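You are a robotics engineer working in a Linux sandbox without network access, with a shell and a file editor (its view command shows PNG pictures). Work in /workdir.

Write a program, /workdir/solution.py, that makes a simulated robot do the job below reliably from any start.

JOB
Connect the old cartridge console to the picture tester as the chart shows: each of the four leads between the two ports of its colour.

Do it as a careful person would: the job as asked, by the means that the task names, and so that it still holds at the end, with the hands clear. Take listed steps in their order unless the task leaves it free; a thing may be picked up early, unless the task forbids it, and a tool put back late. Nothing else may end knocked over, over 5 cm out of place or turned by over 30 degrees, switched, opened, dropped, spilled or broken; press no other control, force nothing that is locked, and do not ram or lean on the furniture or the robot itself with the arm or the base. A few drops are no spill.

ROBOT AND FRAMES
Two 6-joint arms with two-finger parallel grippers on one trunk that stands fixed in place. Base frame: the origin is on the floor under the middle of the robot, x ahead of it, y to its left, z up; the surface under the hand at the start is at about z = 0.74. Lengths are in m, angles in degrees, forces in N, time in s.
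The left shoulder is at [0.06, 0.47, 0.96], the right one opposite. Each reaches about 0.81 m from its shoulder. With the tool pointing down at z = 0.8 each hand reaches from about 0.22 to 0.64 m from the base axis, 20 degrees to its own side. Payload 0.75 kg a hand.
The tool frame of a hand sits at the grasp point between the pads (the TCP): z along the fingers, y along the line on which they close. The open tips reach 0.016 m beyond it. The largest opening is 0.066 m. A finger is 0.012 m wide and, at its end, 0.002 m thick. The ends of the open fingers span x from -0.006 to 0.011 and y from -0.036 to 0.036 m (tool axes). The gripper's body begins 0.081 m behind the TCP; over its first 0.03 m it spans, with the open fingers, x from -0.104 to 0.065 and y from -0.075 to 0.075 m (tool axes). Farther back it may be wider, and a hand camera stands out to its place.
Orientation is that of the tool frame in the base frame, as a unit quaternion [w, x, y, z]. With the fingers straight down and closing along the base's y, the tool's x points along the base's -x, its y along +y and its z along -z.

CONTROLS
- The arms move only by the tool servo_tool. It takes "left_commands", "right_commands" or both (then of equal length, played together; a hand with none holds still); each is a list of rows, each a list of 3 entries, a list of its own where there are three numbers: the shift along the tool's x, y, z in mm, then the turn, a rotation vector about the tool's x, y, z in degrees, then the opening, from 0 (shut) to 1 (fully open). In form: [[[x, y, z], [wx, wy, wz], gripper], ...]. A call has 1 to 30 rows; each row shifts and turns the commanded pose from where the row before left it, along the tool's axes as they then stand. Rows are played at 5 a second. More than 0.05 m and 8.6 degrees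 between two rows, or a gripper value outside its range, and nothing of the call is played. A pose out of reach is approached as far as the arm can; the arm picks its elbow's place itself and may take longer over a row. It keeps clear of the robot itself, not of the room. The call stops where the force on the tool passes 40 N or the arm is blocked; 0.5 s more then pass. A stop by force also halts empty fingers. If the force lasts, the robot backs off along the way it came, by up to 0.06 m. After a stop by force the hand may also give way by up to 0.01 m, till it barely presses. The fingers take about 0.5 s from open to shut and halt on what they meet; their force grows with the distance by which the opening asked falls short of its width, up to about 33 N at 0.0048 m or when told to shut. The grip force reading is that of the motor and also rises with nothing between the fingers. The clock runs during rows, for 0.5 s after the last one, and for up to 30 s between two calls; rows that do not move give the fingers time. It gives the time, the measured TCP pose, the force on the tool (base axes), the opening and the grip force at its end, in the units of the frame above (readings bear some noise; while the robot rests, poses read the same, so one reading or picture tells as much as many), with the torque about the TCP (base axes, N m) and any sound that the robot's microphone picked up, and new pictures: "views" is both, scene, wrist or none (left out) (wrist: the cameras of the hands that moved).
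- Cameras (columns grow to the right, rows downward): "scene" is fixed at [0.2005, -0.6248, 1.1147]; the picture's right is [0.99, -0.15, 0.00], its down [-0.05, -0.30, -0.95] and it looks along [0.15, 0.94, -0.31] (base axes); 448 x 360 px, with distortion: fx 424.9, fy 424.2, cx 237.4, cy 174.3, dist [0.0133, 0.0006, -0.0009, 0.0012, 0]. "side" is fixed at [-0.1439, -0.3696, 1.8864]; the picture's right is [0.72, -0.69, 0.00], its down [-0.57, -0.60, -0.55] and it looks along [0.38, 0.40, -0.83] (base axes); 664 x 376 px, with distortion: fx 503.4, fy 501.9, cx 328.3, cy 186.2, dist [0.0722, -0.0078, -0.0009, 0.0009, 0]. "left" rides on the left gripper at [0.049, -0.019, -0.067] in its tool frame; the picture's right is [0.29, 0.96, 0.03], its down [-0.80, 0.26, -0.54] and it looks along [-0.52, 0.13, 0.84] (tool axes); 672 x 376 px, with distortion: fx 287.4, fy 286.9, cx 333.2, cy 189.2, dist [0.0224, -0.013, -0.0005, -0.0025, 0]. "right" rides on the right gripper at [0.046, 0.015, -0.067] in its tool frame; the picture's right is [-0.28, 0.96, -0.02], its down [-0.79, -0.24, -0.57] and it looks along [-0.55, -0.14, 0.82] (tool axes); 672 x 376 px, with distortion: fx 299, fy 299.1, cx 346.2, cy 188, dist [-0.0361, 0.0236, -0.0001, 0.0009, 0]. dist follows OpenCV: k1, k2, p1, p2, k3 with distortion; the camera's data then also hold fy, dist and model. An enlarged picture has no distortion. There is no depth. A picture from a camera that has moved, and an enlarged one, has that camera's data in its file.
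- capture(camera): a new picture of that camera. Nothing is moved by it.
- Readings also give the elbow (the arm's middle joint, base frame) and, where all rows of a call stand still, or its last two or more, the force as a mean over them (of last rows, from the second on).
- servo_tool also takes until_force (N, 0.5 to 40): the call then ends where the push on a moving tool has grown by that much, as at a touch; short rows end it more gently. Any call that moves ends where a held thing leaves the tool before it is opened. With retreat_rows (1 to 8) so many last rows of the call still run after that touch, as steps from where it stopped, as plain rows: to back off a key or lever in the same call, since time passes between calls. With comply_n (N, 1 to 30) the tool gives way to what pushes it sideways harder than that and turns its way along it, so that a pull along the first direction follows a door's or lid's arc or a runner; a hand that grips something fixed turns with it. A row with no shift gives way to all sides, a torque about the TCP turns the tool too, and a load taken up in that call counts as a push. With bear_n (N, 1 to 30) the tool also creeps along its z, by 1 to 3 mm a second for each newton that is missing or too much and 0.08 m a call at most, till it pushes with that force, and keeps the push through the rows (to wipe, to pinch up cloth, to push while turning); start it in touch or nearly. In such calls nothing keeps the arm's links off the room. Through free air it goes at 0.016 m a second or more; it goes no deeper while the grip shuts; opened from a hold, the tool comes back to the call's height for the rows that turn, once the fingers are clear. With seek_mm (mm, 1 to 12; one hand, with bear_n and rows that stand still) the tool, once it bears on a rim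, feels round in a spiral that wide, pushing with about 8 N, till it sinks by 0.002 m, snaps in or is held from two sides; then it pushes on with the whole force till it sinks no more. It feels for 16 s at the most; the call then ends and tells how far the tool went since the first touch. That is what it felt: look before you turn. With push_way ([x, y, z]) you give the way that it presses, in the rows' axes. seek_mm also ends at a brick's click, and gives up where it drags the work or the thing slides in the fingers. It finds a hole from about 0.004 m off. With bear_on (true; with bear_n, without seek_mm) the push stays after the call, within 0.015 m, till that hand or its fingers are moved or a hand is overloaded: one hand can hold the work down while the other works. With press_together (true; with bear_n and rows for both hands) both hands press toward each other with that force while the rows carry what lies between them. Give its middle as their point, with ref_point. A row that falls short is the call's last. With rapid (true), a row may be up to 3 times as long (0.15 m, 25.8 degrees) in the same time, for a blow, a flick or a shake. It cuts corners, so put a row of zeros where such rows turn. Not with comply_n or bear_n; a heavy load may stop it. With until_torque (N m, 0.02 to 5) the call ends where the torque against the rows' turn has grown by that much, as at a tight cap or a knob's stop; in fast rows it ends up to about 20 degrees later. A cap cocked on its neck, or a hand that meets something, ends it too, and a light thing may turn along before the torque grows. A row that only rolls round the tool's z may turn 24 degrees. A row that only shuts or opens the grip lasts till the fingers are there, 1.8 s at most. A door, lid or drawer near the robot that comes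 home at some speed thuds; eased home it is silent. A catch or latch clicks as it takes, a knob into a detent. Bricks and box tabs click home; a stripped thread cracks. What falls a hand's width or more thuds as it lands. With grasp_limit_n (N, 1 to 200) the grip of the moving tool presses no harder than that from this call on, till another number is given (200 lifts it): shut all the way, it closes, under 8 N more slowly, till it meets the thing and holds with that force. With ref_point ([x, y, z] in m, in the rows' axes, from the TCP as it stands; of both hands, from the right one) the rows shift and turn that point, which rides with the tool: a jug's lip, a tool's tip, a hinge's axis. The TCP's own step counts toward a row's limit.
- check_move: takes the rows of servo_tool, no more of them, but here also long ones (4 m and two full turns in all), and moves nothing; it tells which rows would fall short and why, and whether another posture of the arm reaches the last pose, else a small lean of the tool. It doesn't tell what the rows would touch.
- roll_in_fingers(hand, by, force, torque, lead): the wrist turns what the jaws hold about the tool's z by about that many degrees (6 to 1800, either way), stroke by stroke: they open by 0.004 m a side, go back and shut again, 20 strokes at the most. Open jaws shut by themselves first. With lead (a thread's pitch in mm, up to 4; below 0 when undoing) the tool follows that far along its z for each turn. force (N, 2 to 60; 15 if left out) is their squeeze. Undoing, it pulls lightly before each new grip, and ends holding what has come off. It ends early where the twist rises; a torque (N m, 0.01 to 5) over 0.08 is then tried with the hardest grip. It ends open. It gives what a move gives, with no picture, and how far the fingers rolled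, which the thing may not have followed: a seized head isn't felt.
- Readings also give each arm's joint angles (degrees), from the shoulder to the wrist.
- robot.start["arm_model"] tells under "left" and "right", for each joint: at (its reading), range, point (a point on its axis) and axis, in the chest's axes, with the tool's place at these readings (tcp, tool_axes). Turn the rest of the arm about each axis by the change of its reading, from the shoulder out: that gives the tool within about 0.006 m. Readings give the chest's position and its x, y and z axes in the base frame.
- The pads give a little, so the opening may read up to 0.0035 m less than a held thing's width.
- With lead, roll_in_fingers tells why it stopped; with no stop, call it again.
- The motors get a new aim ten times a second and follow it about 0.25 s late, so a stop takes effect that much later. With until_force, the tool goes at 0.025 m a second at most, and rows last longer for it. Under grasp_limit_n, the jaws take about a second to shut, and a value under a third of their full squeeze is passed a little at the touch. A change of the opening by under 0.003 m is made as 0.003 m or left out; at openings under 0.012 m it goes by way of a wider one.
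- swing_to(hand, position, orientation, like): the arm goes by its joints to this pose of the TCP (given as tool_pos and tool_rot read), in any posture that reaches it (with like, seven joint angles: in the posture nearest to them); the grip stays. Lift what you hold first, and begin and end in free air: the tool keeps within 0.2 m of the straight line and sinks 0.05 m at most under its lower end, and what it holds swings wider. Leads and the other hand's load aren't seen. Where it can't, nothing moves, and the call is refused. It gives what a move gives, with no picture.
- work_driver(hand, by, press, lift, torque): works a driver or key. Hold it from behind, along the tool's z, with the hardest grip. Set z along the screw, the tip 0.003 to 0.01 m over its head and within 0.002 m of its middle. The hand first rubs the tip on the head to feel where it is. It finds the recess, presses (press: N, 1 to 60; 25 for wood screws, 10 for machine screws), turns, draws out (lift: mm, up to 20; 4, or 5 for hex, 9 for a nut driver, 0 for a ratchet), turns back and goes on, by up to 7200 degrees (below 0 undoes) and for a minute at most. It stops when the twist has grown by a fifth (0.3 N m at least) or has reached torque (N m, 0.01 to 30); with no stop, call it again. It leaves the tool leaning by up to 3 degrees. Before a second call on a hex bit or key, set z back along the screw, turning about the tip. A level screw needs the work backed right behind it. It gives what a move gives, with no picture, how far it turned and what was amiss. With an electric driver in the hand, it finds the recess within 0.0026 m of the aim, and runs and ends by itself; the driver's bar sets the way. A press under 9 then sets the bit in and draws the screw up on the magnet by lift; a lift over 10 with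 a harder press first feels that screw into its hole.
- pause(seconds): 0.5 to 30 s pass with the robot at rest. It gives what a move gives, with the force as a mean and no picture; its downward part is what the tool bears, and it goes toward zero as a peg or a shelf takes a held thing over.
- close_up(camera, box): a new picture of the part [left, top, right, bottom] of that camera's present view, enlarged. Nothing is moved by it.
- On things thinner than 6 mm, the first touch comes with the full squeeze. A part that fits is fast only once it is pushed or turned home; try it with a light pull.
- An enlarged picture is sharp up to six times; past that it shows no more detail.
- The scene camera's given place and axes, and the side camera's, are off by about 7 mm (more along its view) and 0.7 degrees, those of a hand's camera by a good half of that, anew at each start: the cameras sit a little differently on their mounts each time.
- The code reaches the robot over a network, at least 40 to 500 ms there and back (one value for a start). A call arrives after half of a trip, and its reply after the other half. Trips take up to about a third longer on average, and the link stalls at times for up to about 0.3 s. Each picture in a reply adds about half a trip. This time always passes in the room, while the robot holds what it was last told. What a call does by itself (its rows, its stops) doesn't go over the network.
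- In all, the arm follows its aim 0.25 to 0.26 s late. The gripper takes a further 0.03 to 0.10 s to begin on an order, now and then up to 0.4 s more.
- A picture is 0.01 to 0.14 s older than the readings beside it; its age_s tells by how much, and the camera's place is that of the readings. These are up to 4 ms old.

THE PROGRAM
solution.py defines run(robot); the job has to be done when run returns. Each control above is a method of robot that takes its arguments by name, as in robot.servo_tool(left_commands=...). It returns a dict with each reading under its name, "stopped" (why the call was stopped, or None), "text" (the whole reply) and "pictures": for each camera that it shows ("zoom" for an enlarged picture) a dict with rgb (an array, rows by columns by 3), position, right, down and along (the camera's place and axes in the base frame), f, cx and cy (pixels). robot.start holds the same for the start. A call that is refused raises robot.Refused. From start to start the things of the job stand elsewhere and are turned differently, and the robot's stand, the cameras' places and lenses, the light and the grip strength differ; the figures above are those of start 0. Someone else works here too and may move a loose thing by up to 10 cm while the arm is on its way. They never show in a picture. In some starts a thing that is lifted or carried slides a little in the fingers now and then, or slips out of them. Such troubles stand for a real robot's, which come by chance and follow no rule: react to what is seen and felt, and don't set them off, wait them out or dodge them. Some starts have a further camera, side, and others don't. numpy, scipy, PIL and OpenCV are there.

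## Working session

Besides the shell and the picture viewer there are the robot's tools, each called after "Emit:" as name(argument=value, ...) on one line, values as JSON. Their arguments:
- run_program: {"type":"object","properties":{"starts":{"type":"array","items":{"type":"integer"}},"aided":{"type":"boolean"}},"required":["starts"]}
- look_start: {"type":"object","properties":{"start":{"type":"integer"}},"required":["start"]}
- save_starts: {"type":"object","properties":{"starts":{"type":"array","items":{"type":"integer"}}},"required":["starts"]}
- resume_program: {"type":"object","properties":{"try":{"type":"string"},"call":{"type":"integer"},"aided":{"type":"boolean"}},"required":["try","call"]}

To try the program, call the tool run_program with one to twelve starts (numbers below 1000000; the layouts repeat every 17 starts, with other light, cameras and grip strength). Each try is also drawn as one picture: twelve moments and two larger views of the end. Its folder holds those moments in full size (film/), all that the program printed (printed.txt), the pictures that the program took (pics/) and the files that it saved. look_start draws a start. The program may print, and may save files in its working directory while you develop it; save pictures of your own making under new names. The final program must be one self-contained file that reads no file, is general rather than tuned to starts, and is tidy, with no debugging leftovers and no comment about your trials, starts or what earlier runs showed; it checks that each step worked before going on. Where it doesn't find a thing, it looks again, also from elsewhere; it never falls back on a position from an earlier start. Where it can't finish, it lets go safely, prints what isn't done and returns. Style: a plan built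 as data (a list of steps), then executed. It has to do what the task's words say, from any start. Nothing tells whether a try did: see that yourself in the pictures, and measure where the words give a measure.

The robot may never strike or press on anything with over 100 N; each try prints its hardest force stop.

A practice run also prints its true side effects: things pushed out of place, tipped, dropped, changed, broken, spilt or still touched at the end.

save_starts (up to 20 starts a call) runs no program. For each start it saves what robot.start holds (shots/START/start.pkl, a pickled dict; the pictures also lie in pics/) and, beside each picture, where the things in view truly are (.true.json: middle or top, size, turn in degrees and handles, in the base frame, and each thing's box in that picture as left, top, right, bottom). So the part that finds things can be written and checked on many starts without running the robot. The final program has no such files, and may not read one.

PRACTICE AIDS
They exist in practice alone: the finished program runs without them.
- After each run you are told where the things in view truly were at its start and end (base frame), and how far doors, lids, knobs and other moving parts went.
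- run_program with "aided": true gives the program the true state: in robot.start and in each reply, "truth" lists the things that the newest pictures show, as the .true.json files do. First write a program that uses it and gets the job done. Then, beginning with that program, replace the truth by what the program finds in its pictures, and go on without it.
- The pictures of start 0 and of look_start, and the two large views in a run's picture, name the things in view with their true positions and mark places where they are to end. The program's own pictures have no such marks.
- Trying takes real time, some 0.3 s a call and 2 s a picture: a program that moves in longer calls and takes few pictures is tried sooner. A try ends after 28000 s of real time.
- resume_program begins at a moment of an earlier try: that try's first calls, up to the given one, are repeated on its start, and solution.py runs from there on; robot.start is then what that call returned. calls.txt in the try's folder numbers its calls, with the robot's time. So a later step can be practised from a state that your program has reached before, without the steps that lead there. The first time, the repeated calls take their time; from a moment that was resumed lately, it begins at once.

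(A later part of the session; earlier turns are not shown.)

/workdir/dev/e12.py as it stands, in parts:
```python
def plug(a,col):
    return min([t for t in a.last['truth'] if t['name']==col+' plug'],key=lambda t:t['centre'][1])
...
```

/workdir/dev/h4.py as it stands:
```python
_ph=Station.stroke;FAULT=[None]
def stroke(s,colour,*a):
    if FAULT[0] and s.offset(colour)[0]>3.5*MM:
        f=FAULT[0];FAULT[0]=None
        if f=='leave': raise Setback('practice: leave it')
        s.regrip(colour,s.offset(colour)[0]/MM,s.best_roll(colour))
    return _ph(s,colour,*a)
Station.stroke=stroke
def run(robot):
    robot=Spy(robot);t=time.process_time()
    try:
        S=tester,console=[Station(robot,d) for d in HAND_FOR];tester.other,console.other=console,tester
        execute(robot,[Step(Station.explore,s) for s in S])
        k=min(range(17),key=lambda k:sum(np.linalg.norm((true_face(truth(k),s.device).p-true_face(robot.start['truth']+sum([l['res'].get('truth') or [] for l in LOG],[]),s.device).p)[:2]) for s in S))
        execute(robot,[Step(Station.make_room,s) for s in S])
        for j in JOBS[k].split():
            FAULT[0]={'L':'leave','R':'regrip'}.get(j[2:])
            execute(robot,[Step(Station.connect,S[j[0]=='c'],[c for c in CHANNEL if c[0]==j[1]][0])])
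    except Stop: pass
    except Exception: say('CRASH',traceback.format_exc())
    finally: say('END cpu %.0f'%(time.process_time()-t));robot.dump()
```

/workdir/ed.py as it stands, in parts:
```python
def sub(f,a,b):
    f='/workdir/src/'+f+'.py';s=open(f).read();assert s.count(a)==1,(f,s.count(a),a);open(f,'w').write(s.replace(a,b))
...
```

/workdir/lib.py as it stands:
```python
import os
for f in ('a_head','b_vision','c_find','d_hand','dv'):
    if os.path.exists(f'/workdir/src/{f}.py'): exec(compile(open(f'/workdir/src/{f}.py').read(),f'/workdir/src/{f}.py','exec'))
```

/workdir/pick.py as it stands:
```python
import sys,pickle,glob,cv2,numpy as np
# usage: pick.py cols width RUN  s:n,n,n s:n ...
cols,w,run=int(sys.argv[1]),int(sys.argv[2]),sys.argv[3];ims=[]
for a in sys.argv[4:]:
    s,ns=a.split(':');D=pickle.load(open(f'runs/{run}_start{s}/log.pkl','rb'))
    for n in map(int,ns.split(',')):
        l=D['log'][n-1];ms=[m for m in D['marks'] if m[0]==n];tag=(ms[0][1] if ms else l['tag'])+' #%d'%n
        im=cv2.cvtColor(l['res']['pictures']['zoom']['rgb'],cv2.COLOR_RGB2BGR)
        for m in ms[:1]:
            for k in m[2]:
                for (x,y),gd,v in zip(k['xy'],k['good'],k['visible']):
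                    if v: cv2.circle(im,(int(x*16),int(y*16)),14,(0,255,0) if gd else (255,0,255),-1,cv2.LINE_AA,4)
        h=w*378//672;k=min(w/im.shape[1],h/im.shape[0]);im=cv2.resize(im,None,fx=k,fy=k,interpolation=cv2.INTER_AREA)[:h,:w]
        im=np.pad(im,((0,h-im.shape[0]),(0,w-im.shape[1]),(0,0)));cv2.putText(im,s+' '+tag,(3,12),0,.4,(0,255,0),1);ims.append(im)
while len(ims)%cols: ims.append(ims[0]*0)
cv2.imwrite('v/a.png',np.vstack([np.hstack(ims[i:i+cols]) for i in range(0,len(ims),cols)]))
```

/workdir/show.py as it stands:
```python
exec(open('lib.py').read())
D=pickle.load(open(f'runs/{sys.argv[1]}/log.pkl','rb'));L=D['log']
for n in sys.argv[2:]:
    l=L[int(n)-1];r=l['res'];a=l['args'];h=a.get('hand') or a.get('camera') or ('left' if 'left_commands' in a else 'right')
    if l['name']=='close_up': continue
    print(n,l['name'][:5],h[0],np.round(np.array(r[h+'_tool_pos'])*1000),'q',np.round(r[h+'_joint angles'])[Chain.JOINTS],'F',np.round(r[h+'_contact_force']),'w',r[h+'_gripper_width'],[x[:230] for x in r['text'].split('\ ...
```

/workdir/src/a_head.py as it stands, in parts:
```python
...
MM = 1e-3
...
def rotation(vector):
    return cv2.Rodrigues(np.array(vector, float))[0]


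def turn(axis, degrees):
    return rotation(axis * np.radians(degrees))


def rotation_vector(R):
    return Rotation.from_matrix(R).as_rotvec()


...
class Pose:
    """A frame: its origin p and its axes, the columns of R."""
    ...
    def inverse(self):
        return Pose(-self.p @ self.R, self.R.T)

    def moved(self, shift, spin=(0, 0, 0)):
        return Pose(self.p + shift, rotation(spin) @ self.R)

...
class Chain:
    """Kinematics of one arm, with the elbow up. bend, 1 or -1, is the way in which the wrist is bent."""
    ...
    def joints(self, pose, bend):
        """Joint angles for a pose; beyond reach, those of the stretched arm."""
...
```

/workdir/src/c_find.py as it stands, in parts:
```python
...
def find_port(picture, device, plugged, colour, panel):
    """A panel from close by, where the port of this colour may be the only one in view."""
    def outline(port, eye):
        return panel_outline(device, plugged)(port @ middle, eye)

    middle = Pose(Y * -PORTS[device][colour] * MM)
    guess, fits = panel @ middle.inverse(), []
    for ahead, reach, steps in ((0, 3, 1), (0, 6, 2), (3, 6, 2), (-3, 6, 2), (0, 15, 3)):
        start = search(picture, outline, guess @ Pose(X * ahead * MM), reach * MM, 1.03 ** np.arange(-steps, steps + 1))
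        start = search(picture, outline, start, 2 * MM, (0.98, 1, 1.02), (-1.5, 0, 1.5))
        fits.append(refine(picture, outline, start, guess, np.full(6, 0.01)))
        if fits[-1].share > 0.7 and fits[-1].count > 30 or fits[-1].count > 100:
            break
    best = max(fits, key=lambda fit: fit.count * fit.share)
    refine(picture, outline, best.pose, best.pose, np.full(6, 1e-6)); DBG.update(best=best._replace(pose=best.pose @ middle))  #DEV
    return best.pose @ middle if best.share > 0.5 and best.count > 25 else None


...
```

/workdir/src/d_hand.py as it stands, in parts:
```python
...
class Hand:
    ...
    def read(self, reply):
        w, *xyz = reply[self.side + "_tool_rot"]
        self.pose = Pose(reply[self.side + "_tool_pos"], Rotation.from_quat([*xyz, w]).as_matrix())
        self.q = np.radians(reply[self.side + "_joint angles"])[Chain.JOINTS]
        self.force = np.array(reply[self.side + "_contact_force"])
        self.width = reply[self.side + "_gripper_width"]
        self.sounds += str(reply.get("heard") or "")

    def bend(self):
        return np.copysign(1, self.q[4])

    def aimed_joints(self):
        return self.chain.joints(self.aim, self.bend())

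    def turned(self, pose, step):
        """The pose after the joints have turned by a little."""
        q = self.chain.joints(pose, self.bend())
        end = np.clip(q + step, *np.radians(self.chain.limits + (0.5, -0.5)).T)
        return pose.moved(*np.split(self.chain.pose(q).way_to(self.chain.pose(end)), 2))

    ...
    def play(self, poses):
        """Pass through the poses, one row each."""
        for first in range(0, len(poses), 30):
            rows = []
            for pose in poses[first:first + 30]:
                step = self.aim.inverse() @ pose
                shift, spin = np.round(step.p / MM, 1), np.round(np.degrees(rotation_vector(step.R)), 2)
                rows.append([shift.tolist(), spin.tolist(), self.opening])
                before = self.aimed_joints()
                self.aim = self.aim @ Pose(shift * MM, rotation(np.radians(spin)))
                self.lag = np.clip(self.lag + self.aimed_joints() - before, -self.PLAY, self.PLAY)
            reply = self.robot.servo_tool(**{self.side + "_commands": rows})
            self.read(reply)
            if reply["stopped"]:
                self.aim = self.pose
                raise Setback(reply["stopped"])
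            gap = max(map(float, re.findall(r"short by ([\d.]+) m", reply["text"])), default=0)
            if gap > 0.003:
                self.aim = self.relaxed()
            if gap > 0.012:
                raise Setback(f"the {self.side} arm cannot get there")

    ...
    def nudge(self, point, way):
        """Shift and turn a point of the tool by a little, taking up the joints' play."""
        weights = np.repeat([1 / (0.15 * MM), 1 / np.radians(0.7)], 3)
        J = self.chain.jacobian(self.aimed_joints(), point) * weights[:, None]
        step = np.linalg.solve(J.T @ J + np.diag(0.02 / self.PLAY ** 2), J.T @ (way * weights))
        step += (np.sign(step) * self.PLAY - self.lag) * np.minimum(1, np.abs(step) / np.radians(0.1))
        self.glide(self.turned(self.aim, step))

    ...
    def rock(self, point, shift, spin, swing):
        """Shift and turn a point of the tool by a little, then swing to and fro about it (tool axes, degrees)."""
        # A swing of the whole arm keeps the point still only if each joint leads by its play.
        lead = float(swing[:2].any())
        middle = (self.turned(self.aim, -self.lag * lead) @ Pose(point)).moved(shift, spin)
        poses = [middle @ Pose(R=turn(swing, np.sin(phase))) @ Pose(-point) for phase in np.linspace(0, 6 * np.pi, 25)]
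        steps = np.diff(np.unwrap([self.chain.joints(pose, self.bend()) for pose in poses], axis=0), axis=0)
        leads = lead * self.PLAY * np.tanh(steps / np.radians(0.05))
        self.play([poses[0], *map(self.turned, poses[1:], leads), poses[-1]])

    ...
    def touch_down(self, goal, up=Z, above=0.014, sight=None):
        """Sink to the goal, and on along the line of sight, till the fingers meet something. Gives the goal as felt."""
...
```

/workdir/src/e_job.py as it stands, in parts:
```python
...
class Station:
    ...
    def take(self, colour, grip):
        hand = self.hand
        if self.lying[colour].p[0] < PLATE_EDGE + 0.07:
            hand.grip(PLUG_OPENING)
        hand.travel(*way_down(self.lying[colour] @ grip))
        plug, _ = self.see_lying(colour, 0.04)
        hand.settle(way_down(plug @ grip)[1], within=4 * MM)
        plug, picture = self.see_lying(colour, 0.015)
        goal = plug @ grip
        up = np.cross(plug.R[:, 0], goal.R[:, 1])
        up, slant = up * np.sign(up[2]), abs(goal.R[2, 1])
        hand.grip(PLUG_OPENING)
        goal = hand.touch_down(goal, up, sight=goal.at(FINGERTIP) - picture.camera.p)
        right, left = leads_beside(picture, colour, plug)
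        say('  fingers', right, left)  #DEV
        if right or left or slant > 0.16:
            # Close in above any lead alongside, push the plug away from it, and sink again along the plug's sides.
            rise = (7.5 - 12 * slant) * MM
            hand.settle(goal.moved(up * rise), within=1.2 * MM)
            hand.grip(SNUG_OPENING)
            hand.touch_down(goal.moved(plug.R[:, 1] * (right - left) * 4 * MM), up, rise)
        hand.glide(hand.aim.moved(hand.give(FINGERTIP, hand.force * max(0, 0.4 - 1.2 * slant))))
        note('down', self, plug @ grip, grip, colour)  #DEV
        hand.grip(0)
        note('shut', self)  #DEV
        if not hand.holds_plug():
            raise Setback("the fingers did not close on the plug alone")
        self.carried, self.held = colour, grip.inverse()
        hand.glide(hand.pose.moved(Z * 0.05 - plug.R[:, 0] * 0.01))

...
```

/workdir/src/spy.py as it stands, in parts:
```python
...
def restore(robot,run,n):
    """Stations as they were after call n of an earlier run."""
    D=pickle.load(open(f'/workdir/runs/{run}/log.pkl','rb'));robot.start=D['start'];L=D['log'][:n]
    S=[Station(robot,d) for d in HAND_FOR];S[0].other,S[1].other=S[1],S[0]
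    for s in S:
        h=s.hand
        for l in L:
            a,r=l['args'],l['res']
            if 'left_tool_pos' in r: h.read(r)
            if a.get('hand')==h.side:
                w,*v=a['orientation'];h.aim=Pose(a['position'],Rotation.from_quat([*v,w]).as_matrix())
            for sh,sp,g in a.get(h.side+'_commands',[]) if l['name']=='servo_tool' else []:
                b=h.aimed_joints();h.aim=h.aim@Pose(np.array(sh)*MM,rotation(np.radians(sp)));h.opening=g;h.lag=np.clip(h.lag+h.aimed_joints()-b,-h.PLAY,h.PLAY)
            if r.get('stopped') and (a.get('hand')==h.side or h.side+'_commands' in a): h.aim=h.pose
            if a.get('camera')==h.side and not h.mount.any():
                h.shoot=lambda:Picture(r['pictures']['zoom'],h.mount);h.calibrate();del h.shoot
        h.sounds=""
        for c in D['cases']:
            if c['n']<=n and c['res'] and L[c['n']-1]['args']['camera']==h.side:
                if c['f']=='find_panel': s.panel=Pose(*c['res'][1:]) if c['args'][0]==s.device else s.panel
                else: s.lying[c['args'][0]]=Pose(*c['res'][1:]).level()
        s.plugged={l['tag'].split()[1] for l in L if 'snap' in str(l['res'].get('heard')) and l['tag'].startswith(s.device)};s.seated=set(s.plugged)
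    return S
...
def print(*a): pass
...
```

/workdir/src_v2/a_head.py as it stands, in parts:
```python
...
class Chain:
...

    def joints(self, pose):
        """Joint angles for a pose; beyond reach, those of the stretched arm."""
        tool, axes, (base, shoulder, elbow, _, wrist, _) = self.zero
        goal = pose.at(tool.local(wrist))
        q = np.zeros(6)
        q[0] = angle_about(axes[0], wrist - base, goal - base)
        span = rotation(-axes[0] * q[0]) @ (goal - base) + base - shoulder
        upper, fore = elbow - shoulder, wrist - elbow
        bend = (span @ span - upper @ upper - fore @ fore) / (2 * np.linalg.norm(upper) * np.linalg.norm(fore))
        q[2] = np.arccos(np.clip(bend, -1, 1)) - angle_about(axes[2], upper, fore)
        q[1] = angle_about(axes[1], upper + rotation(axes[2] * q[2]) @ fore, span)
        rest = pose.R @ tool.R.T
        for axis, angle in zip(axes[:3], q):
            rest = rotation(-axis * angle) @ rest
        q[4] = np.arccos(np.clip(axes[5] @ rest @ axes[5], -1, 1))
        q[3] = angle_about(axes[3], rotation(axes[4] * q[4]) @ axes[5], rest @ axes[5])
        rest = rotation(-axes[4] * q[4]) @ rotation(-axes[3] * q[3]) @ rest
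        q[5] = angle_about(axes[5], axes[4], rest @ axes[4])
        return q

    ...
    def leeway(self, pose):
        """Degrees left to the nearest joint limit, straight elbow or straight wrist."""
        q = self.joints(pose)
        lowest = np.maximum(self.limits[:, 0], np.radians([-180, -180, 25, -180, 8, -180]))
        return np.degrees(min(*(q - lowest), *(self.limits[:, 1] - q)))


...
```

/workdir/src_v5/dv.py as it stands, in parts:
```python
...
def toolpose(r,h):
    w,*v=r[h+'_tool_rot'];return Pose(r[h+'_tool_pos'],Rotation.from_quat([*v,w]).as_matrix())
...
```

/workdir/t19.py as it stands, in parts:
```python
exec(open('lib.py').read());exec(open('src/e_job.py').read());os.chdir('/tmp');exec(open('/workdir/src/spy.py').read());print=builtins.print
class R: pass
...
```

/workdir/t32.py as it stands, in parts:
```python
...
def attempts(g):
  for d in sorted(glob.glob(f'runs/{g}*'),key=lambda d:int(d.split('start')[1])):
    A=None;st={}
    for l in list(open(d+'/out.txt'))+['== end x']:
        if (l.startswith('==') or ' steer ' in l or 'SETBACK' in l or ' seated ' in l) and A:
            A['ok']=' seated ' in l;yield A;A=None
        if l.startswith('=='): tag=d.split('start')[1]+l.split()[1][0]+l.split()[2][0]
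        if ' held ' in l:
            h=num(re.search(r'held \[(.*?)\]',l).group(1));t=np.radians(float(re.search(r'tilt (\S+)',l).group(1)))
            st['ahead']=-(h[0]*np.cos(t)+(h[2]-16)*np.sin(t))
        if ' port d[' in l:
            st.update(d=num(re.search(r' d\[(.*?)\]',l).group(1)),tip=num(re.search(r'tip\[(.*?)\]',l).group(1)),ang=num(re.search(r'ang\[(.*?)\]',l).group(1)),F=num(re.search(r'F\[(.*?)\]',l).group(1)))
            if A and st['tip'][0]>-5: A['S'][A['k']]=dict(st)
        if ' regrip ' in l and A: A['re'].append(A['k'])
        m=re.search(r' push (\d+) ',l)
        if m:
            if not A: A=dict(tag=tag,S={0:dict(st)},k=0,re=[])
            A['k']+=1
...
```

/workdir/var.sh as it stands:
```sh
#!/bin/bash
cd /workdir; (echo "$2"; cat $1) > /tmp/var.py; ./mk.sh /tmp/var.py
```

```bash
cd /workdir && sed -n 13,36p runs/055_start19/out.txt | cut -c1-150; grep -B12 "#134 down" runs/055_start19/out.txt | cut -c1-150; python3 show.py 055_start19 $(seq 38 51) | cut -c1-120; python3 pick.py 2 672 055 19:24,30,78,124
```

```text
  #27 lying yellow [408 141 733] 79 [(65, 0.99), (38, 0.75)]
  #30 lying yellow [408 141 737] 78 [(63, 1.0), (39, 0.75)]
     sink [-2.3 -0.0 9.2] [1 -4 -2]
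     sink [0.6 -1.6 11.3] [-2 4 1]
     sink [-1.1 0.8 8.1] [1 -3 2]
     sink [-0.4 -0.3 7.9] [-3 4 1]
     sink [0.0 -0.7 7.7] [-5 6 6]
  fingers 1 0
     sink [-0.3 -0.8 5.6] [3 -5 2]
     sink [0.5 -0.4 4.7] [3 -5 3]
     sink [0.1 -0.3 5.1] [-1 2 3]
     sink [0.2 -0.0 4.7] [-1 2 4]
     sink [0.8 -0.0 4.0] [-1 2 6]
  #49 down err[0.1 3.2 10.8] F[0 3 4] toolz[35 -7]  room21
  #50 shut 0.008
   #51 EVENT servo_tool None stopped in row 2 (left hand): the held thing left the tool; the commanded pose is now the measured one
  #51 SETBACK stopped in row 2 (left hand): the held thing left the tool; the commanded pose is now the measured one
  #63 panel [473 22 758][-0.6 1.3 -18.2] [(264, 1.0), (264, 1.0), (264, 1.0), (264, 1.0), (85, 0.32)]
  #65 panel [473 20 765][-0.8 0.6 -18.4] [(264, 1.0), (264, 1.0), (264, 1.0), (264, 1.0), (264, 1.0)]
  inspect set()
== console yellow t=92
  #70 survey yellow [404 136 737] 77 [(64, 0.99), (32, 0.75)]
  #73 lying yellow [406 142 733] 77 [(63, 0.99), (39, 0.75)]
  #78 lying yellow [407 142 737] 78 [(63, 0.99), (37, 0.75)]
  inspect set()
== console yellow t=150
  #118 survey yellow [403 136 737] 77 [(64, 0.98), (35, 0.74)]
  #121 lying yellow [406 143 733] 77 [(64, 1.0), (29, 0.75)]
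  #124 lying yellow [406 142 737] 77 [(63, 0.98), (38, 0.75)]
     sink [-0.3 -0.6 12.6] [1 -1 0]
     sink [-1.3 -1.3 11.5] [1 -2 -0]
     sink [-0.9 -1.2 11.4] [-0 -1 -0]
     sink [-1.5 1.0 9.1] [-0 -1 1]
     sink [-1.3 1.6 7.7] [-4 6 7]
     sink [-0.8 1.3 7.6] [-8 10 11]
  fingers 0 0
  #134 down err[1.0 1.0 7.7] F[-4 5 12] toolz[35 -7]  room25
38 servo l [402. 115. 755.] q [ 57.  59.  60. -29.  84. -33.] F [-5.  6.  6.] w 0.0241 ["left joints allow a turn about 
39 servo l [399. 117. 755.] q [ 57.  59.  61. -29.  84. -32.] F [ 3. -6. -0.] w 0.0238 ["left joints allow a turn about 
40 servo l [398. 118. 756.] q [ 58.  59.  61. -29.  85. -32.] F [ 2. -2. -3.] w 0.0241 ["left joints allow a turn about 
41 servo l [399. 117. 761.] q [ 57.  58.  61. -29.  84. -32.] F [ 2. -3. -3.] w 0.0241 ["left joints allow a turn about 
42 servo l [400. 115. 762.] q [ 57.  58.  61. -29.  84. -32.] F [ 2. -5. -2.] w 0.014 ["left joints allow a turn about t
43 servo l [397. 116. 761.] q [ 58.  57.  62. -29.  84. -32.] F [ 3. -6. -3.] w 0.014 ["left joints allow a turn about t
44 servo l [396. 116. 760.] q [ 58.  57.  62. -29.  83. -32.] F [ 3. -5.  2.] w 0.0143 ["left joints allow a turn about 
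45 servo l [397. 116. 760.] q [ 58.  57.  63. -29.  83. -32.] F [ 3. -5.  3.] w 0.0143 ["left joints allow a turn about 
46 servo l [397. 117. 760.] q [ 58.  57.  63. -29.  83. -32.] F [-1.  2.  3.] w 0.0143 ["left joints allow a turn about 
47 servo l [397. 117. 760.] q [ 58.  57.  62. -29.  83. -32.] F [-1.  2.  4.] w 0.0143 ["left joints allow a turn about 
48 servo l [398. 117. 759.] q [ 58.  58.  62. -29.  83. -32.] F [-1.  2.  6.] w 0.0143 ["left joints allow a turn about 
49 servo l [399. 117. 758.] q [ 58.  58.  62. -29.  83. -32.] F [0. 3. 4.] w 0.0143 ["left joints allow a turn about the
50 servo l [400. 117. 760.] q [ 58.  58.  62. -29.  84. -32.] F [-2.  4.  6.] w 0.008 ["left joints allow a turn about t
51 servo l [395. 115. 788.] q [ 58.  57.  59. -29.  90. -35.] F [-0. -0. -2.] w 0.0 ["left joints allow a turn about the
```

View /workdir/v/a.png

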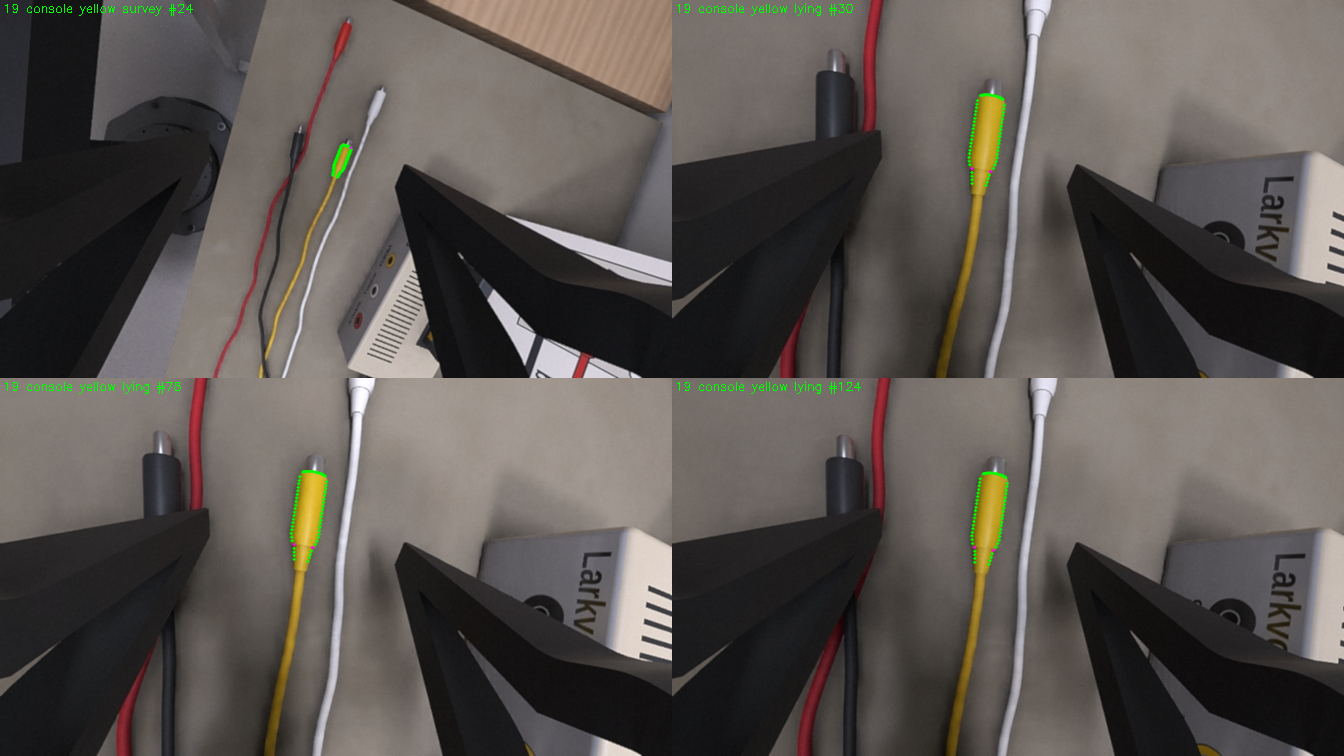

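```bash
cd /workdir && cat lib.py; cat > t35.py <<'E'
exec(open('lib.py').read())
D=pickle.load(open(f'runs/{sys.argv[1]}/log.pkl','rb'));L=D['log'];side=sys.argv[2];a,b=int(sys.argv[3]),int(sys.argv[4])
ch=Chain(D['start']['arm_model'][side],np.array(D['start']['chest position']))
aim=toolpose(D['start'],side)
for l in L[:b]:
    A,r=l['args'],l['res']
    if A.get('hand')==side:
        w,*v=A['orientation'];aim=Pose(A['position'],Rotation.from_quat([*v,w]).as_matrix())
    for sh,sp,g in A.get(side+'_commands',[]) if l['name']=='servo_tool' else []:
        aim=aim@Pose(np.array(sh)*MM,rotation(np.radians(sp)))
    if r.get('stopped'): aim=toolpose(r,side)
    if l['n']>=a and side+'_tool_pos' in r:
        p=toolpose(r,side);q=np.radians(r[side+'_joint angles'])[Chain.JOINTS]
        print(l['n'],'aim',np.round(aim.p/MM,1),'pos',np.round(p.p/MM,1),'dq',np.round(np.degrees(ch.joints(aim,1)-ch.joints(p,1)),2),'F',np.round(r[side+'_contact_force'],1),r[side+'_gripper_width'])
E
python3 t35.py 055_start19 left 31 51
```

```text
import os
for f in ('a_head','b_vision','c_find','d_hand','dv'):
    if os.path.exists(f'/workdir/src/{f}.py'): exec(compile(open(f'/workdir/src/{f}.py').read(),f'/workdir/src/{f}.py','exec'))
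31 aim [398.7  97.8 783.3] pos [395.5 105.1 767.8] dq [ 0.17 -1.62 -0.44 -0.11 -0.04 -0.06] F [ 0.8 -1.1 -1.6] 0.0241
32 aim [404.6 110.9 776.6] pos [399.3 118.2 757.8] dq [ 0.02 -1.82 -0.73 -0.22  0.39  0.3 ] F [ 2.5 -2.9 -2.5] 0.0241
33 aim [403.3 107.3 779.9] pos [399.3 115.8 760.6] dq [ 0.24 -2.13 -0.26 -0.28 -0.08  0.03] F [ 3.9 -5.2 -1.8] 0.0241
34 aim [404.5 111.5 770.1] pos [399.5 115.9 756.4] dq [-0.19 -1.34 -0.55 -0.06  0.25 -0.03] F [ 1.1 -3.6 -1.8] 0.0241
35 aim [406.6 108.9 767.1] pos [402.4 114.3 758.5] dq [-0.1  -0.7  -0.81  0.08 -0.1   0.12] F [-1.6  3.8  0.7] 0.0241
36 aim [402.2 112.7 762.2] pos [400.7 116.7 755.3] dq [ 0.21 -0.6  -0.36 -0.29  0.13  0.14] F [ 1.2 -3.   1.9] 0.0241
37 aim [404.5 108.9 761.7] pos [401.4 115.6 755.1] dq [ 0.17 -0.15 -1.36 -0.15  0.29 -0.09] F [-2.8  4.2  1. ] 0.0241
38 aim [403.5 110.  758.4] pos [401.8 115.2 754.9] dq [ 0.11 -0.08 -0.9   0.14 -0.04  0.27] F [-4.6  6.1  5.8] 0.0241
39 aim [400.7 111.3 771.4] pos [399.4 116.7 755.1] dq [ 0.2  -2.01  0.26  0.05  0.18  0.52] F [ 3.  -6.3 -0.4] 0.0238
40 aim [402.4 111.3 777.5] pos [398.2 118.5 755.8] dq [ 0.18 -2.81  0.59 -0.41 -0.42  0.13] F [ 1.7 -2.1 -3.1] 0.0241
41 aim [405.1 108.3 781.9] pos [399.2 116.6 761.2] dq [ 0.06 -2.61  0.26 -0.39 -0.78  0.  ] F [ 2.1 -3.4 -2.6] 0.0241
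42 aim [405.1 108.3 781.9] pos [400.3 115.1 762.1] dq [ 0.12 -2.46  0.35 -0.5  -0.45  0.07] F [ 2.5 -5.1 -2.1] 0.014
43 aim [399.5 109.7 780.2] pos [396.6 115.6 761.2] dq [ 0.16 -2.52  0.61 -0.24 -0.33  0.29] F [ 3.  -6.  -2.7] 0.014
44 aim [398.7 115.2 768.1] pos [396.5 116.1 760.5] dq [-0.11 -1.12  0.48 -0.16 -0.26  0.11] F [ 2.9 -4.8  2. ] 0.0143
45 aim [399.3 115.  765.8] pos [397.3 116.5 759.6] dq [-0.24 -0.73 -0.17  0.39  0.11 -0.26] F [ 3.1 -5.   3.3] 0.0143
46 aim [398.9 115.  764.6] pos [396.9 116.6 760. ] dq [-0.18 -0.26 -0.65  0.25  0.44 -0.06] F [-1.1  2.4  2.9] 0.0143
47 aim [398.5 115.  762. ] pos [397.  116.9 759.6] dq [-0.04  0.17 -0.91  0.06  0.56 -0.01] F [-1.4  2.5  3.9] 0.0143
48 aim [397.7 114.6 759. ] pos [397.6 116.9 758.9] dq [ 0.09  0.35 -0.81  0.16  0.39 -0.57] F [-0.6  1.6  5.5] 0.0143
49 aim [398.6 114.9 760.5] pos [398.7 116.7 758. ] dq [ 0.07 -0.   -0.58  0.19  0.52 -0.49] F [0.5 3.1 3.7] 0.0143
50 aim [398.6 114.9 760.5] pos [399.8 116.6 759.7] dq [ 0.12 -0.02 -0.24  0.33  0.17 -0.07] F [-1.6  4.   6.3] 0.008
51 aim [395.3 114.7 788. ] pos [395.3 114.7 788. ] dq [0. 0. 0. 0. 0. 0.] F [-0.1 -0.2 -2.1] 0.0
```

```bash
cd /workdir && cat > /tmp/e.py <<'E'
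from ed import *
sub('d_hand','''        poses = [middle @ Pose(R=turn(swing, np.sin(phase))) @ Pose(-point) for phase in np.linspace(0, 6 * np.pi, 25)]
''','''        parts = [0, *(0.6, 1, 0.6, 0, -0.6, -1, -0.6, 0) * 3]
        poses = [middle @ Pose(R=turn(swing, part)) @ Pose(-point) for part in parts]
''')
sub('d_hand','''            rows = []
            for pose in poses[first:first + 30]:
                step = self.aim.inverse() @ pose
                shift, spin = np.round(step.p / MM, 1), np.round(np.degrees(rotation_vector(step.R)), 2)
                rows.append([shift.tolist(), spin.tolist(), self.opening])
                before = self.aimed_joints()
                self.aim = self.aim @ Pose(shift * MM, rotation(np.radians(spin)))
                self.lag = np.clip(self.lag + self.aimed_joints() - before, -self.PLAY, self.PLAY)
            reply = self.robot.servo_tool(**{self.side + "_commands": rows})
''','''            rows, aim, lag = [], self.aim, self.lag
            for pose in poses[first:first + 30]:
                step = aim.inverse() @ pose
                shift, spin = np.round(step.p / MM, 1), np.round(np.degrees(rotation_vector(step.R)), 2)
                rows.append([shift.tolist(), spin.tolist(), self.opening])
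                before, aim = aim, aim @ Pose(shift * MM, rotation(np.radians(spin)))
                lag = np.clip(lag + self.joints(aim) - self.joints(before), -self.PLAY, self.PLAY)
            reply = self.robot.servo_tool(**{self.side + "_commands": rows})
            self.aim, self.lag = aim, lag
''')
sub('d_hand','''    def aimed_joints(self):
        return self.chain.joints(self.aim, self.bend())
''','''    def joints(self, pose):
        return self.chain.joints(pose, self.bend())
''')
sub('d_hand','''        q = self.chain.joints(pose, self.bend())
        end''','''        q = self.joints(pose)
        end''')
sub('d_hand','self.aimed_joints(), point','self.joints(self.aim), point')
sub('d_hand','[self.chain.joints(pose, self.bend()) for pose in poses]','[self.joints(pose) for pose in poses]')
sub('c_find','best.count > 25 else','best.count > 22 else')
sub('e_job','''            hand.touch_down(goal.moved(plug.R[:, 1] * (right - left) * 4 * MM), up, rise)
''','''            for away in (4, 7, 10):
                felt = hand.touch_down(goal.moved(plug.R[:, 1] * (right - left) * away * MM), up, rise)
                if right == left or felt.p[2] < goal.p[2] + 2.5 * MM:
                    break
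''')
f='/workdir/src/spy.py';s=open(f).read().replace('h.aimed_joints()','h.joints(h.aim)');open(f,'w').write(s)
f='/workdir/t32.py';s=open(f).read().replace("' held ' in l","' held [' in l");open(f,'w').write(s)
E
PYTHONPATH=/workdir python3 /tmp/e.py && grep -n aimed_joints src/*; ./var.sh dev/h4.py "JOBS={1:'tw cbL',2:'cy cbR',6:'crL tw',8:'twL ty',9:'tb tr',11:'tw crR'}"
```

```text
(no output)
```

Emit:
run_program(starts=[18,19,23,25,26,28], aided=true)

```text
start 18: the program ran to its end; ended at 312 s after 261 calls; force stops 0; side effects: none; picture: runs/056_start18/film.png
truly, at the start (base frame, m): red lead middle [0.337, 0.176, 0.748]; red plug middle [0.361, 0.457, 0.75], turned -6.0 degrees; red plug middle [0.308, -0.104, 0.75], turned -5.0 degrees; black lead middle [0.334, 0.035, 0.748]; black plug middle [0.38, 0.313, 0.75], turned -19.0 degrees; black plug middle [0.307, -0.247, 0.75], turned -5.0 degrees; yellow lead middle [0.406, 0.172, 0.747]; yellow plug middle [0.426, 0.455, 0.75], turned -4.0 degrees; yellow plug middle [0.387, -0.111, 0.75], turned -4.0 degrees; white lead middle [0.454, 0.149, 0.747]; white plug middle [0.485, 0.431, 0.75], turned -6.0 degrees; white plug middle [0.423, -0.133, 0.75], turned -6.0 degrees; old cartridge console middle [0.546, 0.247, 0.791], turned -87.0 degrees; picture tester middle [0.535, -0.07, 0.786], turned -89.0 degrees; wiring chart middle [0.728, 0.09, 0.888], turned -92.0 degrees
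truly, at the end (base frame, m): red lead middle [0.344, 0.178, 0.748]; red plug middle [0.361, 0.457, 0.75], turned -6.0 degrees; red plug middle [0.309, -0.097, 0.75], turned -14.0 degrees; black lead middle [0.362, 0.087, 0.752]; black plug middle [0.475, 0.315, 0.781], turned -103.0 degrees; black plug middle [0.314, -0.192, 0.75], turned -6.0 degrees; yellow lead middle [0.406, 0.172, 0.747]; yellow plug middle [0.426, 0.455, 0.75], turned -4.0 degrees; yellow plug middle [0.387, -0.111, 0.75], turned -4.0 degrees; white lead middle [0.416, 0.118, 0.754]; white plug middle [0.469, 0.376, 0.75], turned -10.0 degrees; white plug middle [0.466, -0.001, 0.78], turned -148.0 degrees; old cartridge console middle [0.545, 0.247, 0.791], turned -87.0 degrees; wiring chart middle [0.728, 0.09, 0.888], turned -92.0 degrees; picture tester middle [0.535, -0.07, 0.786], turned -89.0 degrees
truly, parts that move: light switch rocker turns from -7 (shut) to 7 (open) degrees: 7 at the start, 7 to 7 on the way, 7 at the end

start 19: the program ran to its end; ended at 309 s after 214 calls; force stops 0; side effects: none; picture: runs/056_start19/film.png
truly, at the start (base frame, m): red lead middle [0.332, -0.021, 0.741]; red plug middle [0.387, 0.256, 0.744], turned -11.0 degrees; red plug middle [0.277, -0.299, 0.744], turned -11.0 degrees; black lead middle [0.357, -0.147, 0.742]; black plug middle [0.358, 0.135, 0.745], turned -7.0 degrees; black plug middle [0.352, -0.428, 0.744], turned -1.0 degrees; yellow lead middle [0.354, -0.147, 0.741]; yellow plug middle [0.41, 0.13, 0.744], turned -11.0 degrees; yellow plug middle [0.3, -0.425, 0.744], turned -11.0 degrees; white lead middle [0.388, -0.083, 0.743]; white plug middle [0.438, 0.196, 0.744], turned -12.0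 degrees; white plug middle [0.324, -0.357, 0.744], turned 170.0 degrees; picture tester middle [0.498, -0.245, 0.78], turned -111.0 degrees; old cartridge console middle [0.523, 0.002, 0.784], turned -108.0 degrees
truly, at the end (base frame, m): red lead middle [0.332, -0.021, 0.742]; red plug middle [0.387, 0.256, 0.744], turned -11.0 degrees; red plug middle [0.277, -0.299, 0.744], turned -11.0 degrees; black lead middle [0.381, -0.116, 0.748]; black plug middle [0.489, 0.092, 0.774], turned -122.0 degrees; black plug middle [0.355, -0.396, 0.744], turned -2.0 degrees; yellow lead middle [0.353, -0.139, 0.745]; yellow plug middle [0.468, 0.039, 0.774], turned -112.0 degrees; yellow plug middle [0.303, -0.411, 0.744], turned -12.0 degrees; white lead middle [0.388, -0.083, 0.743]; white plug middle [0.438, 0.196, 0.744], turned -12.0 degrees; white plug middle [0.324, -0.357, 0.744], turned 170.0 degrees; old cartridge console middle [0.526, 0.004, 0.784], turned -111.0 degrees; wiring chart middle [0.713, -0.116, 0.868], turned -95.0 degrees; picture tester middle [0.498, -0.245, 0.78], turned -111.0 degrees

start 23: the program ran to its end; ended at 348 s after 278 calls; force stops 0; side effects: none; picture: runs/056_start23/film.png
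truly, at the start (base frame, m): red lead middle [0.294, 0.101, 0.749]; red plug middle [0.267, 0.383, 0.752], turned 5.0 degrees; red plug middle [0.32, -0.181, 0.752], turned 5.0 degrees; black lead middle [0.333, 0.031, 0.749]; black plug middle [0.316, 0.315, 0.752], turned 4.0 degrees; black plug middle [0.351, -0.252, 0.752], turned 3.0 degrees; yellow lead middle [0.381, 0.124, 0.749]; yellow plug middle [0.356, 0.406, 0.752], turned 5.0 degrees; yellow plug middle [0.406, -0.158, 0.752], turned 5.0 degrees; white lead middle [0.415, 0.121, 0.749]; white plug middle [0.389, 0.403, 0.752], turned 5.0 degrees; white plug middle [0.44, -0.161, 0.752], turned 5.0 degrees; old cartridge console middle [0.492, 0.295, 0.791], turned -85.0 degrees; picture tester middle [0.536, -0.012, 0.787], turned -84.0 degrees; wiring chart middle [0.72, 0.134, 0.883], turned -86.0 degrees
truly, at the end (base frame, m): red lead middle [0.311, 0.091, 0.754]; red plug middle [0.438, 0.22, 0.782], turned -89.0 degrees; red plug middle [0.319, -0.169, 0.752], turned 5.0 degrees; black lead middle [0.333, 0.031, 0.749]; black plug middle [0.316, 0.315, 0.752], turned 4.0 degrees; black plug middle [0.351, -0.252, 0.752], turned 3.0 degrees; yellow lead middle [0.381, 0.124, 0.749]; yellow plug middle [0.356, 0.406, 0.752], turned 5.0 degrees; yellow plug middle [0.407, -0.158, 0.752], turned 7.0 degrees; white lead middle [0.388, 0.091, 0.76]; white plug middle [0.385, 0.335, 0.752], turned 2.0 degrees; white plug middle [0.464, 0.049, 0.782], turned 83.0 degrees; picture tester middle [0.537, -0.012, 0.787], turned -84.0 degrees; old cartridge console middle [0.495, 0.293, 0.791], turned -83.0 degrees; wiring chart middle [0.72, 0.134, 0.883], turned -86.0 degrees; carton leaflet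 middle [0.591, 0.116, 0.532], turned 5.0 degrees

start 25: the program ran to its end; ended at 406 s after 302 calls; force stops 1, the hardest at 45 N; side effects: the hand isn't clear of av video tester plug; picture: runs/056_start25/film.png
truly, at the start (base frame, m): red lead middle [0.294, 0.077, 0.737]; red plug middle [0.31, 0.359, 0.74], turned -3.0 degrees; red plug middle [0.277, -0.206, 0.74], turned -3.0 degrees; black lead middle [0.321, 0.141, 0.737]; black plug middle [0.321, 0.425, 0.74], turned 0.0 degrees; black plug middle [0.321, -0.142, 0.74], turned 0.0 degrees; yellow lead middle [0.396, 0.175, 0.737]; yellow plug middle [0.431, 0.456, 0.74], turned -7.0 degrees; yellow plug middle [0.36, -0.105, 0.74], turned -7.0 degrees; white lead middle [0.404, 0.079, 0.738]; white plug middle [0.398, 0.361, 0.74], turned 1.0 degrees; white plug middle [0.408, -0.204, 0.74], turned 1.0 degrees; old cartridge console middle [0.518, 0.225, 0.778], turned -101.0 degrees; picture tester middle [0.514, -0.037, 0.774], turned -99.0 degrees
truly, at the end (base frame, m): red lead middle [0.294, 0.077, 0.737]; red plug middle [0.31, 0.359, 0.74], turned -3.0 degrees; red plug middle [0.277, -0.206, 0.74], turned -3.0 degrees; black lead middle [0.32, 0.141, 0.737]; black plug middle [0.321, 0.425, 0.74], turned 0.0 degrees; black plug middle [0.321, -0.142, 0.74], turned 2.0 degrees; yellow lead middle [0.396, 0.175, 0.737]; yellow plug middle [0.431, 0.456, 0.74], turned -7.0 degrees; yellow plug middle [0.363, -0.105, 0.74], turned -7.0 degrees; white lead middle [0.387, 0.101, 0.743]; white plug middle [0.39, 0.348, 0.74], turned 1.0 degrees; white plug middle [0.459, 0.038, 0.757], turned 124.0 degrees; picture tester middle [0.515, -0.037, 0.774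], turned -99.0 degrees; old cartridge console middle [0.518, 0.225, 0.778], turned -101.0 degrees; video board leaflet middle [0.581, -0.127, 0.521], turned -1.0 degrees; wiring chart middle [0.712, 0.101, 0.866], turned -91.0 degrees

start 26: the program ran to its end; ended at 272 s after 212 calls; force stops 0; side effects: none; picture: runs/056_start26/film.png
truly, at the start (base frame, m): red lead middle [0.222, -0.048, 0.733]; red plug middle [0.254, 0.234, 0.736], turned -6.0 degrees; red plug middle [0.19, -0.33, 0.736], turned -7.0 degrees; black lead middle [0.275, -0.036, 0.733]; black plug middle [0.302, 0.247, 0.736], turned -5.0 degrees; black plug middle [0.248, -0.319, 0.736], turned -6.0 degrees; yellow lead middle [0.307, -0.032, 0.733]; yellow plug middle [0.334, 0.25, 0.736], turned -5.0 degrees; yellow plug middle [0.282, -0.315, 0.736], turned -5.0 degrees; white lead middle [0.368, -0.094, 0.733]; white plug middle [0.386, 0.189, 0.736], turned -4.0 degrees; white plug middle [0.351, -0.377, 0.736], turned -4.0 degrees; old cartridge console middle [0.467, 0.111, 0.777], turned -95.0 degrees; picture tester middle [0.434, -0.165, 0.773], turned -95.0 degrees; wiring chart middle [0.643, -0.063, 0.867], turned -95.0 degrees
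truly, at the end (base frame, m): red lead middle [0.28, -0.072, 0.74]; red plug middle [0.257, 0.167, 0.736], turned -178.0 degrees; red plug middle [0.394, -0.132, 0.767], turned 75.0 degrees; black lead middle [0.284, -0.047, 0.737]; black plug middle [0.3, 0.228, 0.736], turned -5.0 degrees; black plug middle [0.384, -0.235, 0.766], turned 85.0 degrees; yellow lead middle [0.308, -0.032, 0.733]; yellow plug middle [0.334, 0.251, 0.736], turned -5.0 degrees; yellow plug middle [0.294, -0.315, 0.736], turned 4.0 degrees; white lead middle [0.368, -0.094, 0.733]; white plug middle [0.386, 0.189, 0.736], turned -4.0 degrees; white plug middle [0.351, -0.377, 0.736], turned -4.0 degrees; picture tester middle [0.459, -0.17, 0.773], turned -95.0 degrees; wiring chart middle [0.643, -0.063, 0.867], turned -95.0 degrees; old cartridge console middle [0.467, 0.111, 0.777], turned -95.0 degrees

start 28: the program ran to its end; ended at 340 s after 233 calls; force stops 0; side effects: none; picture: runs/056_start28/film.png
truly, at the start (base frame, m): red lead middle [0.311, 0.029, 0.742]; red plug middle [0.307, 0.312, 0.745], turned 1.0 degrees; red plug middle [0.316, -0.255, 0.745], turned 0.0 degrees; black lead middle [0.339, 0.117, 0.743]; black plug middle [0.367, 0.4, 0.745], turned -5.0 degrees; black plug middle [0.278, -0.155, 0.746], turned -38.0 degrees; yellow lead middle [0.397, 0.026, 0.744]; yellow plug middle [0.39, 0.3, 0.745], turned 20.0 degrees; yellow plug middle [0.368, -0.254, 0.745], turned 176.0 degrees; white lead middle [0.426, 0.146, 0.742]; white plug middle [0.466, 0.426, 0.745], turned -8.0 degrees; white plug middle [0.367, -0.13, 0.745], turned -18.0 degrees; picture tester middle [0.507, -0.096, 0.781], turned -67.0 degrees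; old cartridge console middle [0.518, 0.175, 0.786], turned -95.0 degrees; wiring chart middle [0.713, 0.091, 0.881], turned -96.0 degrees
truly, at the end (base frame, m): red lead middle [0.322, 0.015, 0.748]; red plug middle [0.447, 0.111, 0.776], turned -97.0 degrees; red plug middle [0.315, -0.242, 0.745], turned 2.0 degrees; black lead middle [0.339, 0.118, 0.743]; black plug middle [0.367, 0.4, 0.745], turned -5.0 degrees; black plug middle [0.277, -0.155, 0.746], turned -37.0 degrees; yellow lead middle [0.405, 0.026, 0.744]; yellow plug middle [0.39, 0.3, 0.745], turned 20.0 degrees; yellow plug middle [0.368, -0.254, 0.745], turned 175.0 degrees; white lead middle [0.387, 0.117, 0.745]; white plug middle [0.46, 0.383, 0.745], turned -13.0 degrees; white plug middle [0.416, -0.06, 0.775], turned 117.0 degrees; old cartridge console middle [0.518, 0.173, 0.786], turned -93.0 degrees; picture tester middle [0.506, -0.097, 0.781], turned -67.0 degrees; wiring chart middle [0.713, 0.091, 0.881], turned -96.0 degrees
```

```bash
cd /workdir; python3 rep.py 056; python3 t32.py 056; grep -A200 "practice: leave" runs/056_start25/out.txt | grep -v "sink\|steer" | cut -c1-150 | head -70
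```

```text
##### 056_start18
 twhi aside st30 p3x2 | cbla #218 !! practice: leave it p1 | cbla p3 | snaps 2 t=263 END cpu 78 
##### 056_start19
 cyel p10 | cbla p6 | snaps 2 t=187 END cpu 58 
##### 056_start23
 cred #88 !! practice: leave it st14 p4 | cred p4 | twhi aside st32 p4x2 | snaps 2 t=202 END cpu 85 
##### 056_start25
 twhi aside #117 !! practice: leave it p3 | twhi w0.0054 #184 !! the fingers did not close on the plug alone | twhi nopanel nopanel #233 !! the plug does not snap in | tyel #302 None stopped in row 1 (right hand): the force on the tool passed its #302 !! stopped in row 1 (right hand): the force on the tool passed its limit at 45 N (the readings are f | snaps 0 t=368 END cpu 105 
##### 056_start26
 tbla p2 | tred aside p3 | snaps 2 t=155 END cpu 62 
##### 056_start28
 twhi aside T41 st16 p2 | cred st16 p4x2 | snaps 2 t=214 END cpu 55 
18tw FAIL -0.2 -2.9 |F 0 3 |sl -1 cr 0 an 1 in [-0.1, -0.6] 
18tw + 0.2 4.4 |F 8 4 |sl 1 cr 0 an 1 in [0.1, -0.4] 
18cb FAIL 2.1 5.9 |F 3 7 |sl 0 cr 0 an 6 in [0.2, -1.5] 
18cb + 5.8 5.9 8.4 |F -3 1 6 |sl 0 cr -0 an 7 in [0.4, -1.8] 
19cy + 1.2 1.7 2.6 4.0 4.2 3.8 2.9 2.8 3.6 4.2 |F 3 6 1 9 6 3 3 7 1 3 |sl 1 cr 5 an 15 in [-0.6, -1.7] [5]
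19cb + 1.8 4.2 4.2 4.8 5.6 7.5 |F 5 -2 3 1 7 0 |sl -0 cr -1 an 1 in [-0.4, -1.1] [1]
23cr FAIL 1.3 1.8 1.9 2.6 3.7 |F 9 7 2 6 6 |sl 2 cr 0 an 3 in [0.1, -0.3] 
23cr + 3.7 3.3 4.1 6.1 |F -2 2 5 4 |sl 0 cr 1 an 6 in [-0.3, -0.8] 
23tw FAIL -0.0 -4.7 |F 1 3 |sl 0 cr 1 an 1 in [-0.0, -1.0] 
23tw + -0.3 3.2 3.5 |F 5 4 2 |sl 0 cr 1 an 7 in [0.2, -1.1] 
25tw FAIL 1.0 1.2 2.3 3.6 |F 4 3 3 1 |sl -1 cr 1 an 5 in [0.9, 0.1] 
26tb + 2.9 6.1 |F 2 2 |sl -0 cr 0 an 2 in [0.2, -1.3] 
26tr + 1.6 2.6 4.5 |F 0 3 7 |sl -1 cr 0 an 5 in [0.5, -1.1] 
28tw + 2.2 4.6 |F 1 -1 |sl -0 cr -0 an 4 in [0.0, 0.3] 
28cr FAIL 1.1 2.2 |F 4 6 |sl 0 cr 0 an 0 in [-0.7, -0.5] 
28cr + 1.2 3.2 6.1 |F 1 3 -2 |sl -1 cr 0 an 1 in [-1.2, -0.9] [2]
056 16 ok 10 strokes 3.8
  #117 SETBACK practice: leave it
  #129 panel [476 -17 758][2.6 -0.3 -10.2] [(235, 0.89), (235, 0.89), (235, 0.89), (236, 0.89), (101, 0.38)]
  #131 panel [472 -22 758][2.2 -1.0 -10.7] [(249, 0.94), (249, 0.94), (249, 0.94), (249, 0.94), (247, 0.94)]
  inspect set()
== tester white t=186
  #135 survey white None [(26, 0.56), (22, 0.54)]
  #137 survey white None [(24, 0.55), (18, 0.61)]
  #139 survey white None [(19, 0.7), (19, 0.64)]
  #142 survey white [488 45 744] -3 [(37, 0.88), (29, 0.67)]
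  #146 lying white [470 44 760] -1 [(58, 0.84), (30, 0.69)]
  #148 lying white [470 42 761] -2 [(61, 0.9), (34, 0.75)]
  fingers 1 0
  #183 down err[4.0 10.8 -19.4] F[-3 -6 7] toolz[30 14]  room23
  #184 shut 0.0054
  #184 SETBACK the fingers did not close on the plug alone
  #196 panel [475 -17 758][2.6 -0.7 -10.2] [(246, 0.93), (247, 0.94), (247, 0.94), (245, 0.93), (77, 0.29)]
  #198 panel [472 -22 758][2.4 -0.8 -10.6] [(249, 0.94), (250, 0.95), (250, 0.95), (249, 0.94), (250, 0.95)]
  inspect {'white'}
== tester white t=264
  #204 panel None [(49, 0.18), (51, 0.19), (60, 0.53), (60, 0.23), (66, 0.52)]
  #208 panel [475 -18 758][3.4 -0.2 -9.5] [(255, 0.96), (255, 0.96), (256, 0.97), (255, 0.96), (107, 0.4)]
  #210 panel [471 -22 758][2.9 -0.8 -10.3] [(252, 0.95), (252, 0.95), (252, 0.95), (252, 0.95), (252, 0.95)]
  #214 panel None [(61, 0.54), (55, 0.28), (23, 0.16), (0, 0.0), (64, 0.52)]
  #220 port d[-7.8 -3.2 0.3] 25 1.0 tip[-13.3 -17.8 26.0] ang[-0.2 -0.9] F[1 3 -3]
  #223 port d[-0.7 -1.7 1.0] 25 1.0 tip[-10.1 -5.3 10.8] ang[0.3 -0.5] F[-1 -3 3]
  #231 regrip 0.0093
  #232 held [15.0 -0.6 17.5] tilt 36.3 yaw 0.1 53 1.0 tip[1.2 -0.5 1.2] ang[0.1 -1.8] F[-1 -1 -0] f842
  #233 port d[-1.1 -0.7 1.3] 25 1.0 tip[2.1 0.2 -0.1] ang[0.2 -1.6] F[-1 -1 -0]
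  #233 SETBACK the plug does not snap in
  #266 panel [476 -17 758][2.7 -0.1 -10.1] [(213, 0.8), (215, 0.81), (215, 0.81), (126, 0.48), (128, 0.48)]
  #268 panel [472 -22 758][2.5 -0.8 -10.5] [(217, 0.82), (212, 0.8), (218, 0.82), (83, 0.31), (218, 0.82)]
  inspect set()
== tester yellow t=368
  #272 survey yellow [369 -119 732] -100 [(65, 1.0), (33, 0.72)]
  #276 lying yellow [360 -115 733] -100 [(65, 0.97), (40, 0.73)]
  #279 lying yellow [359 -116 735] -100 [(63, 0.98), (42, 0.7)]
  fingers 1 0
   #302 EVENT servo_tool None stopped in row 1 (right hand): the force on the tool passed its limit at 45 N (the readings are from after the stop); th
  #302 SETBACK stopped in row 1 (right hand): the force on the tool passed its limit at 45 N (the readings are from after the stop); the commanded pos
END cpu 105
```

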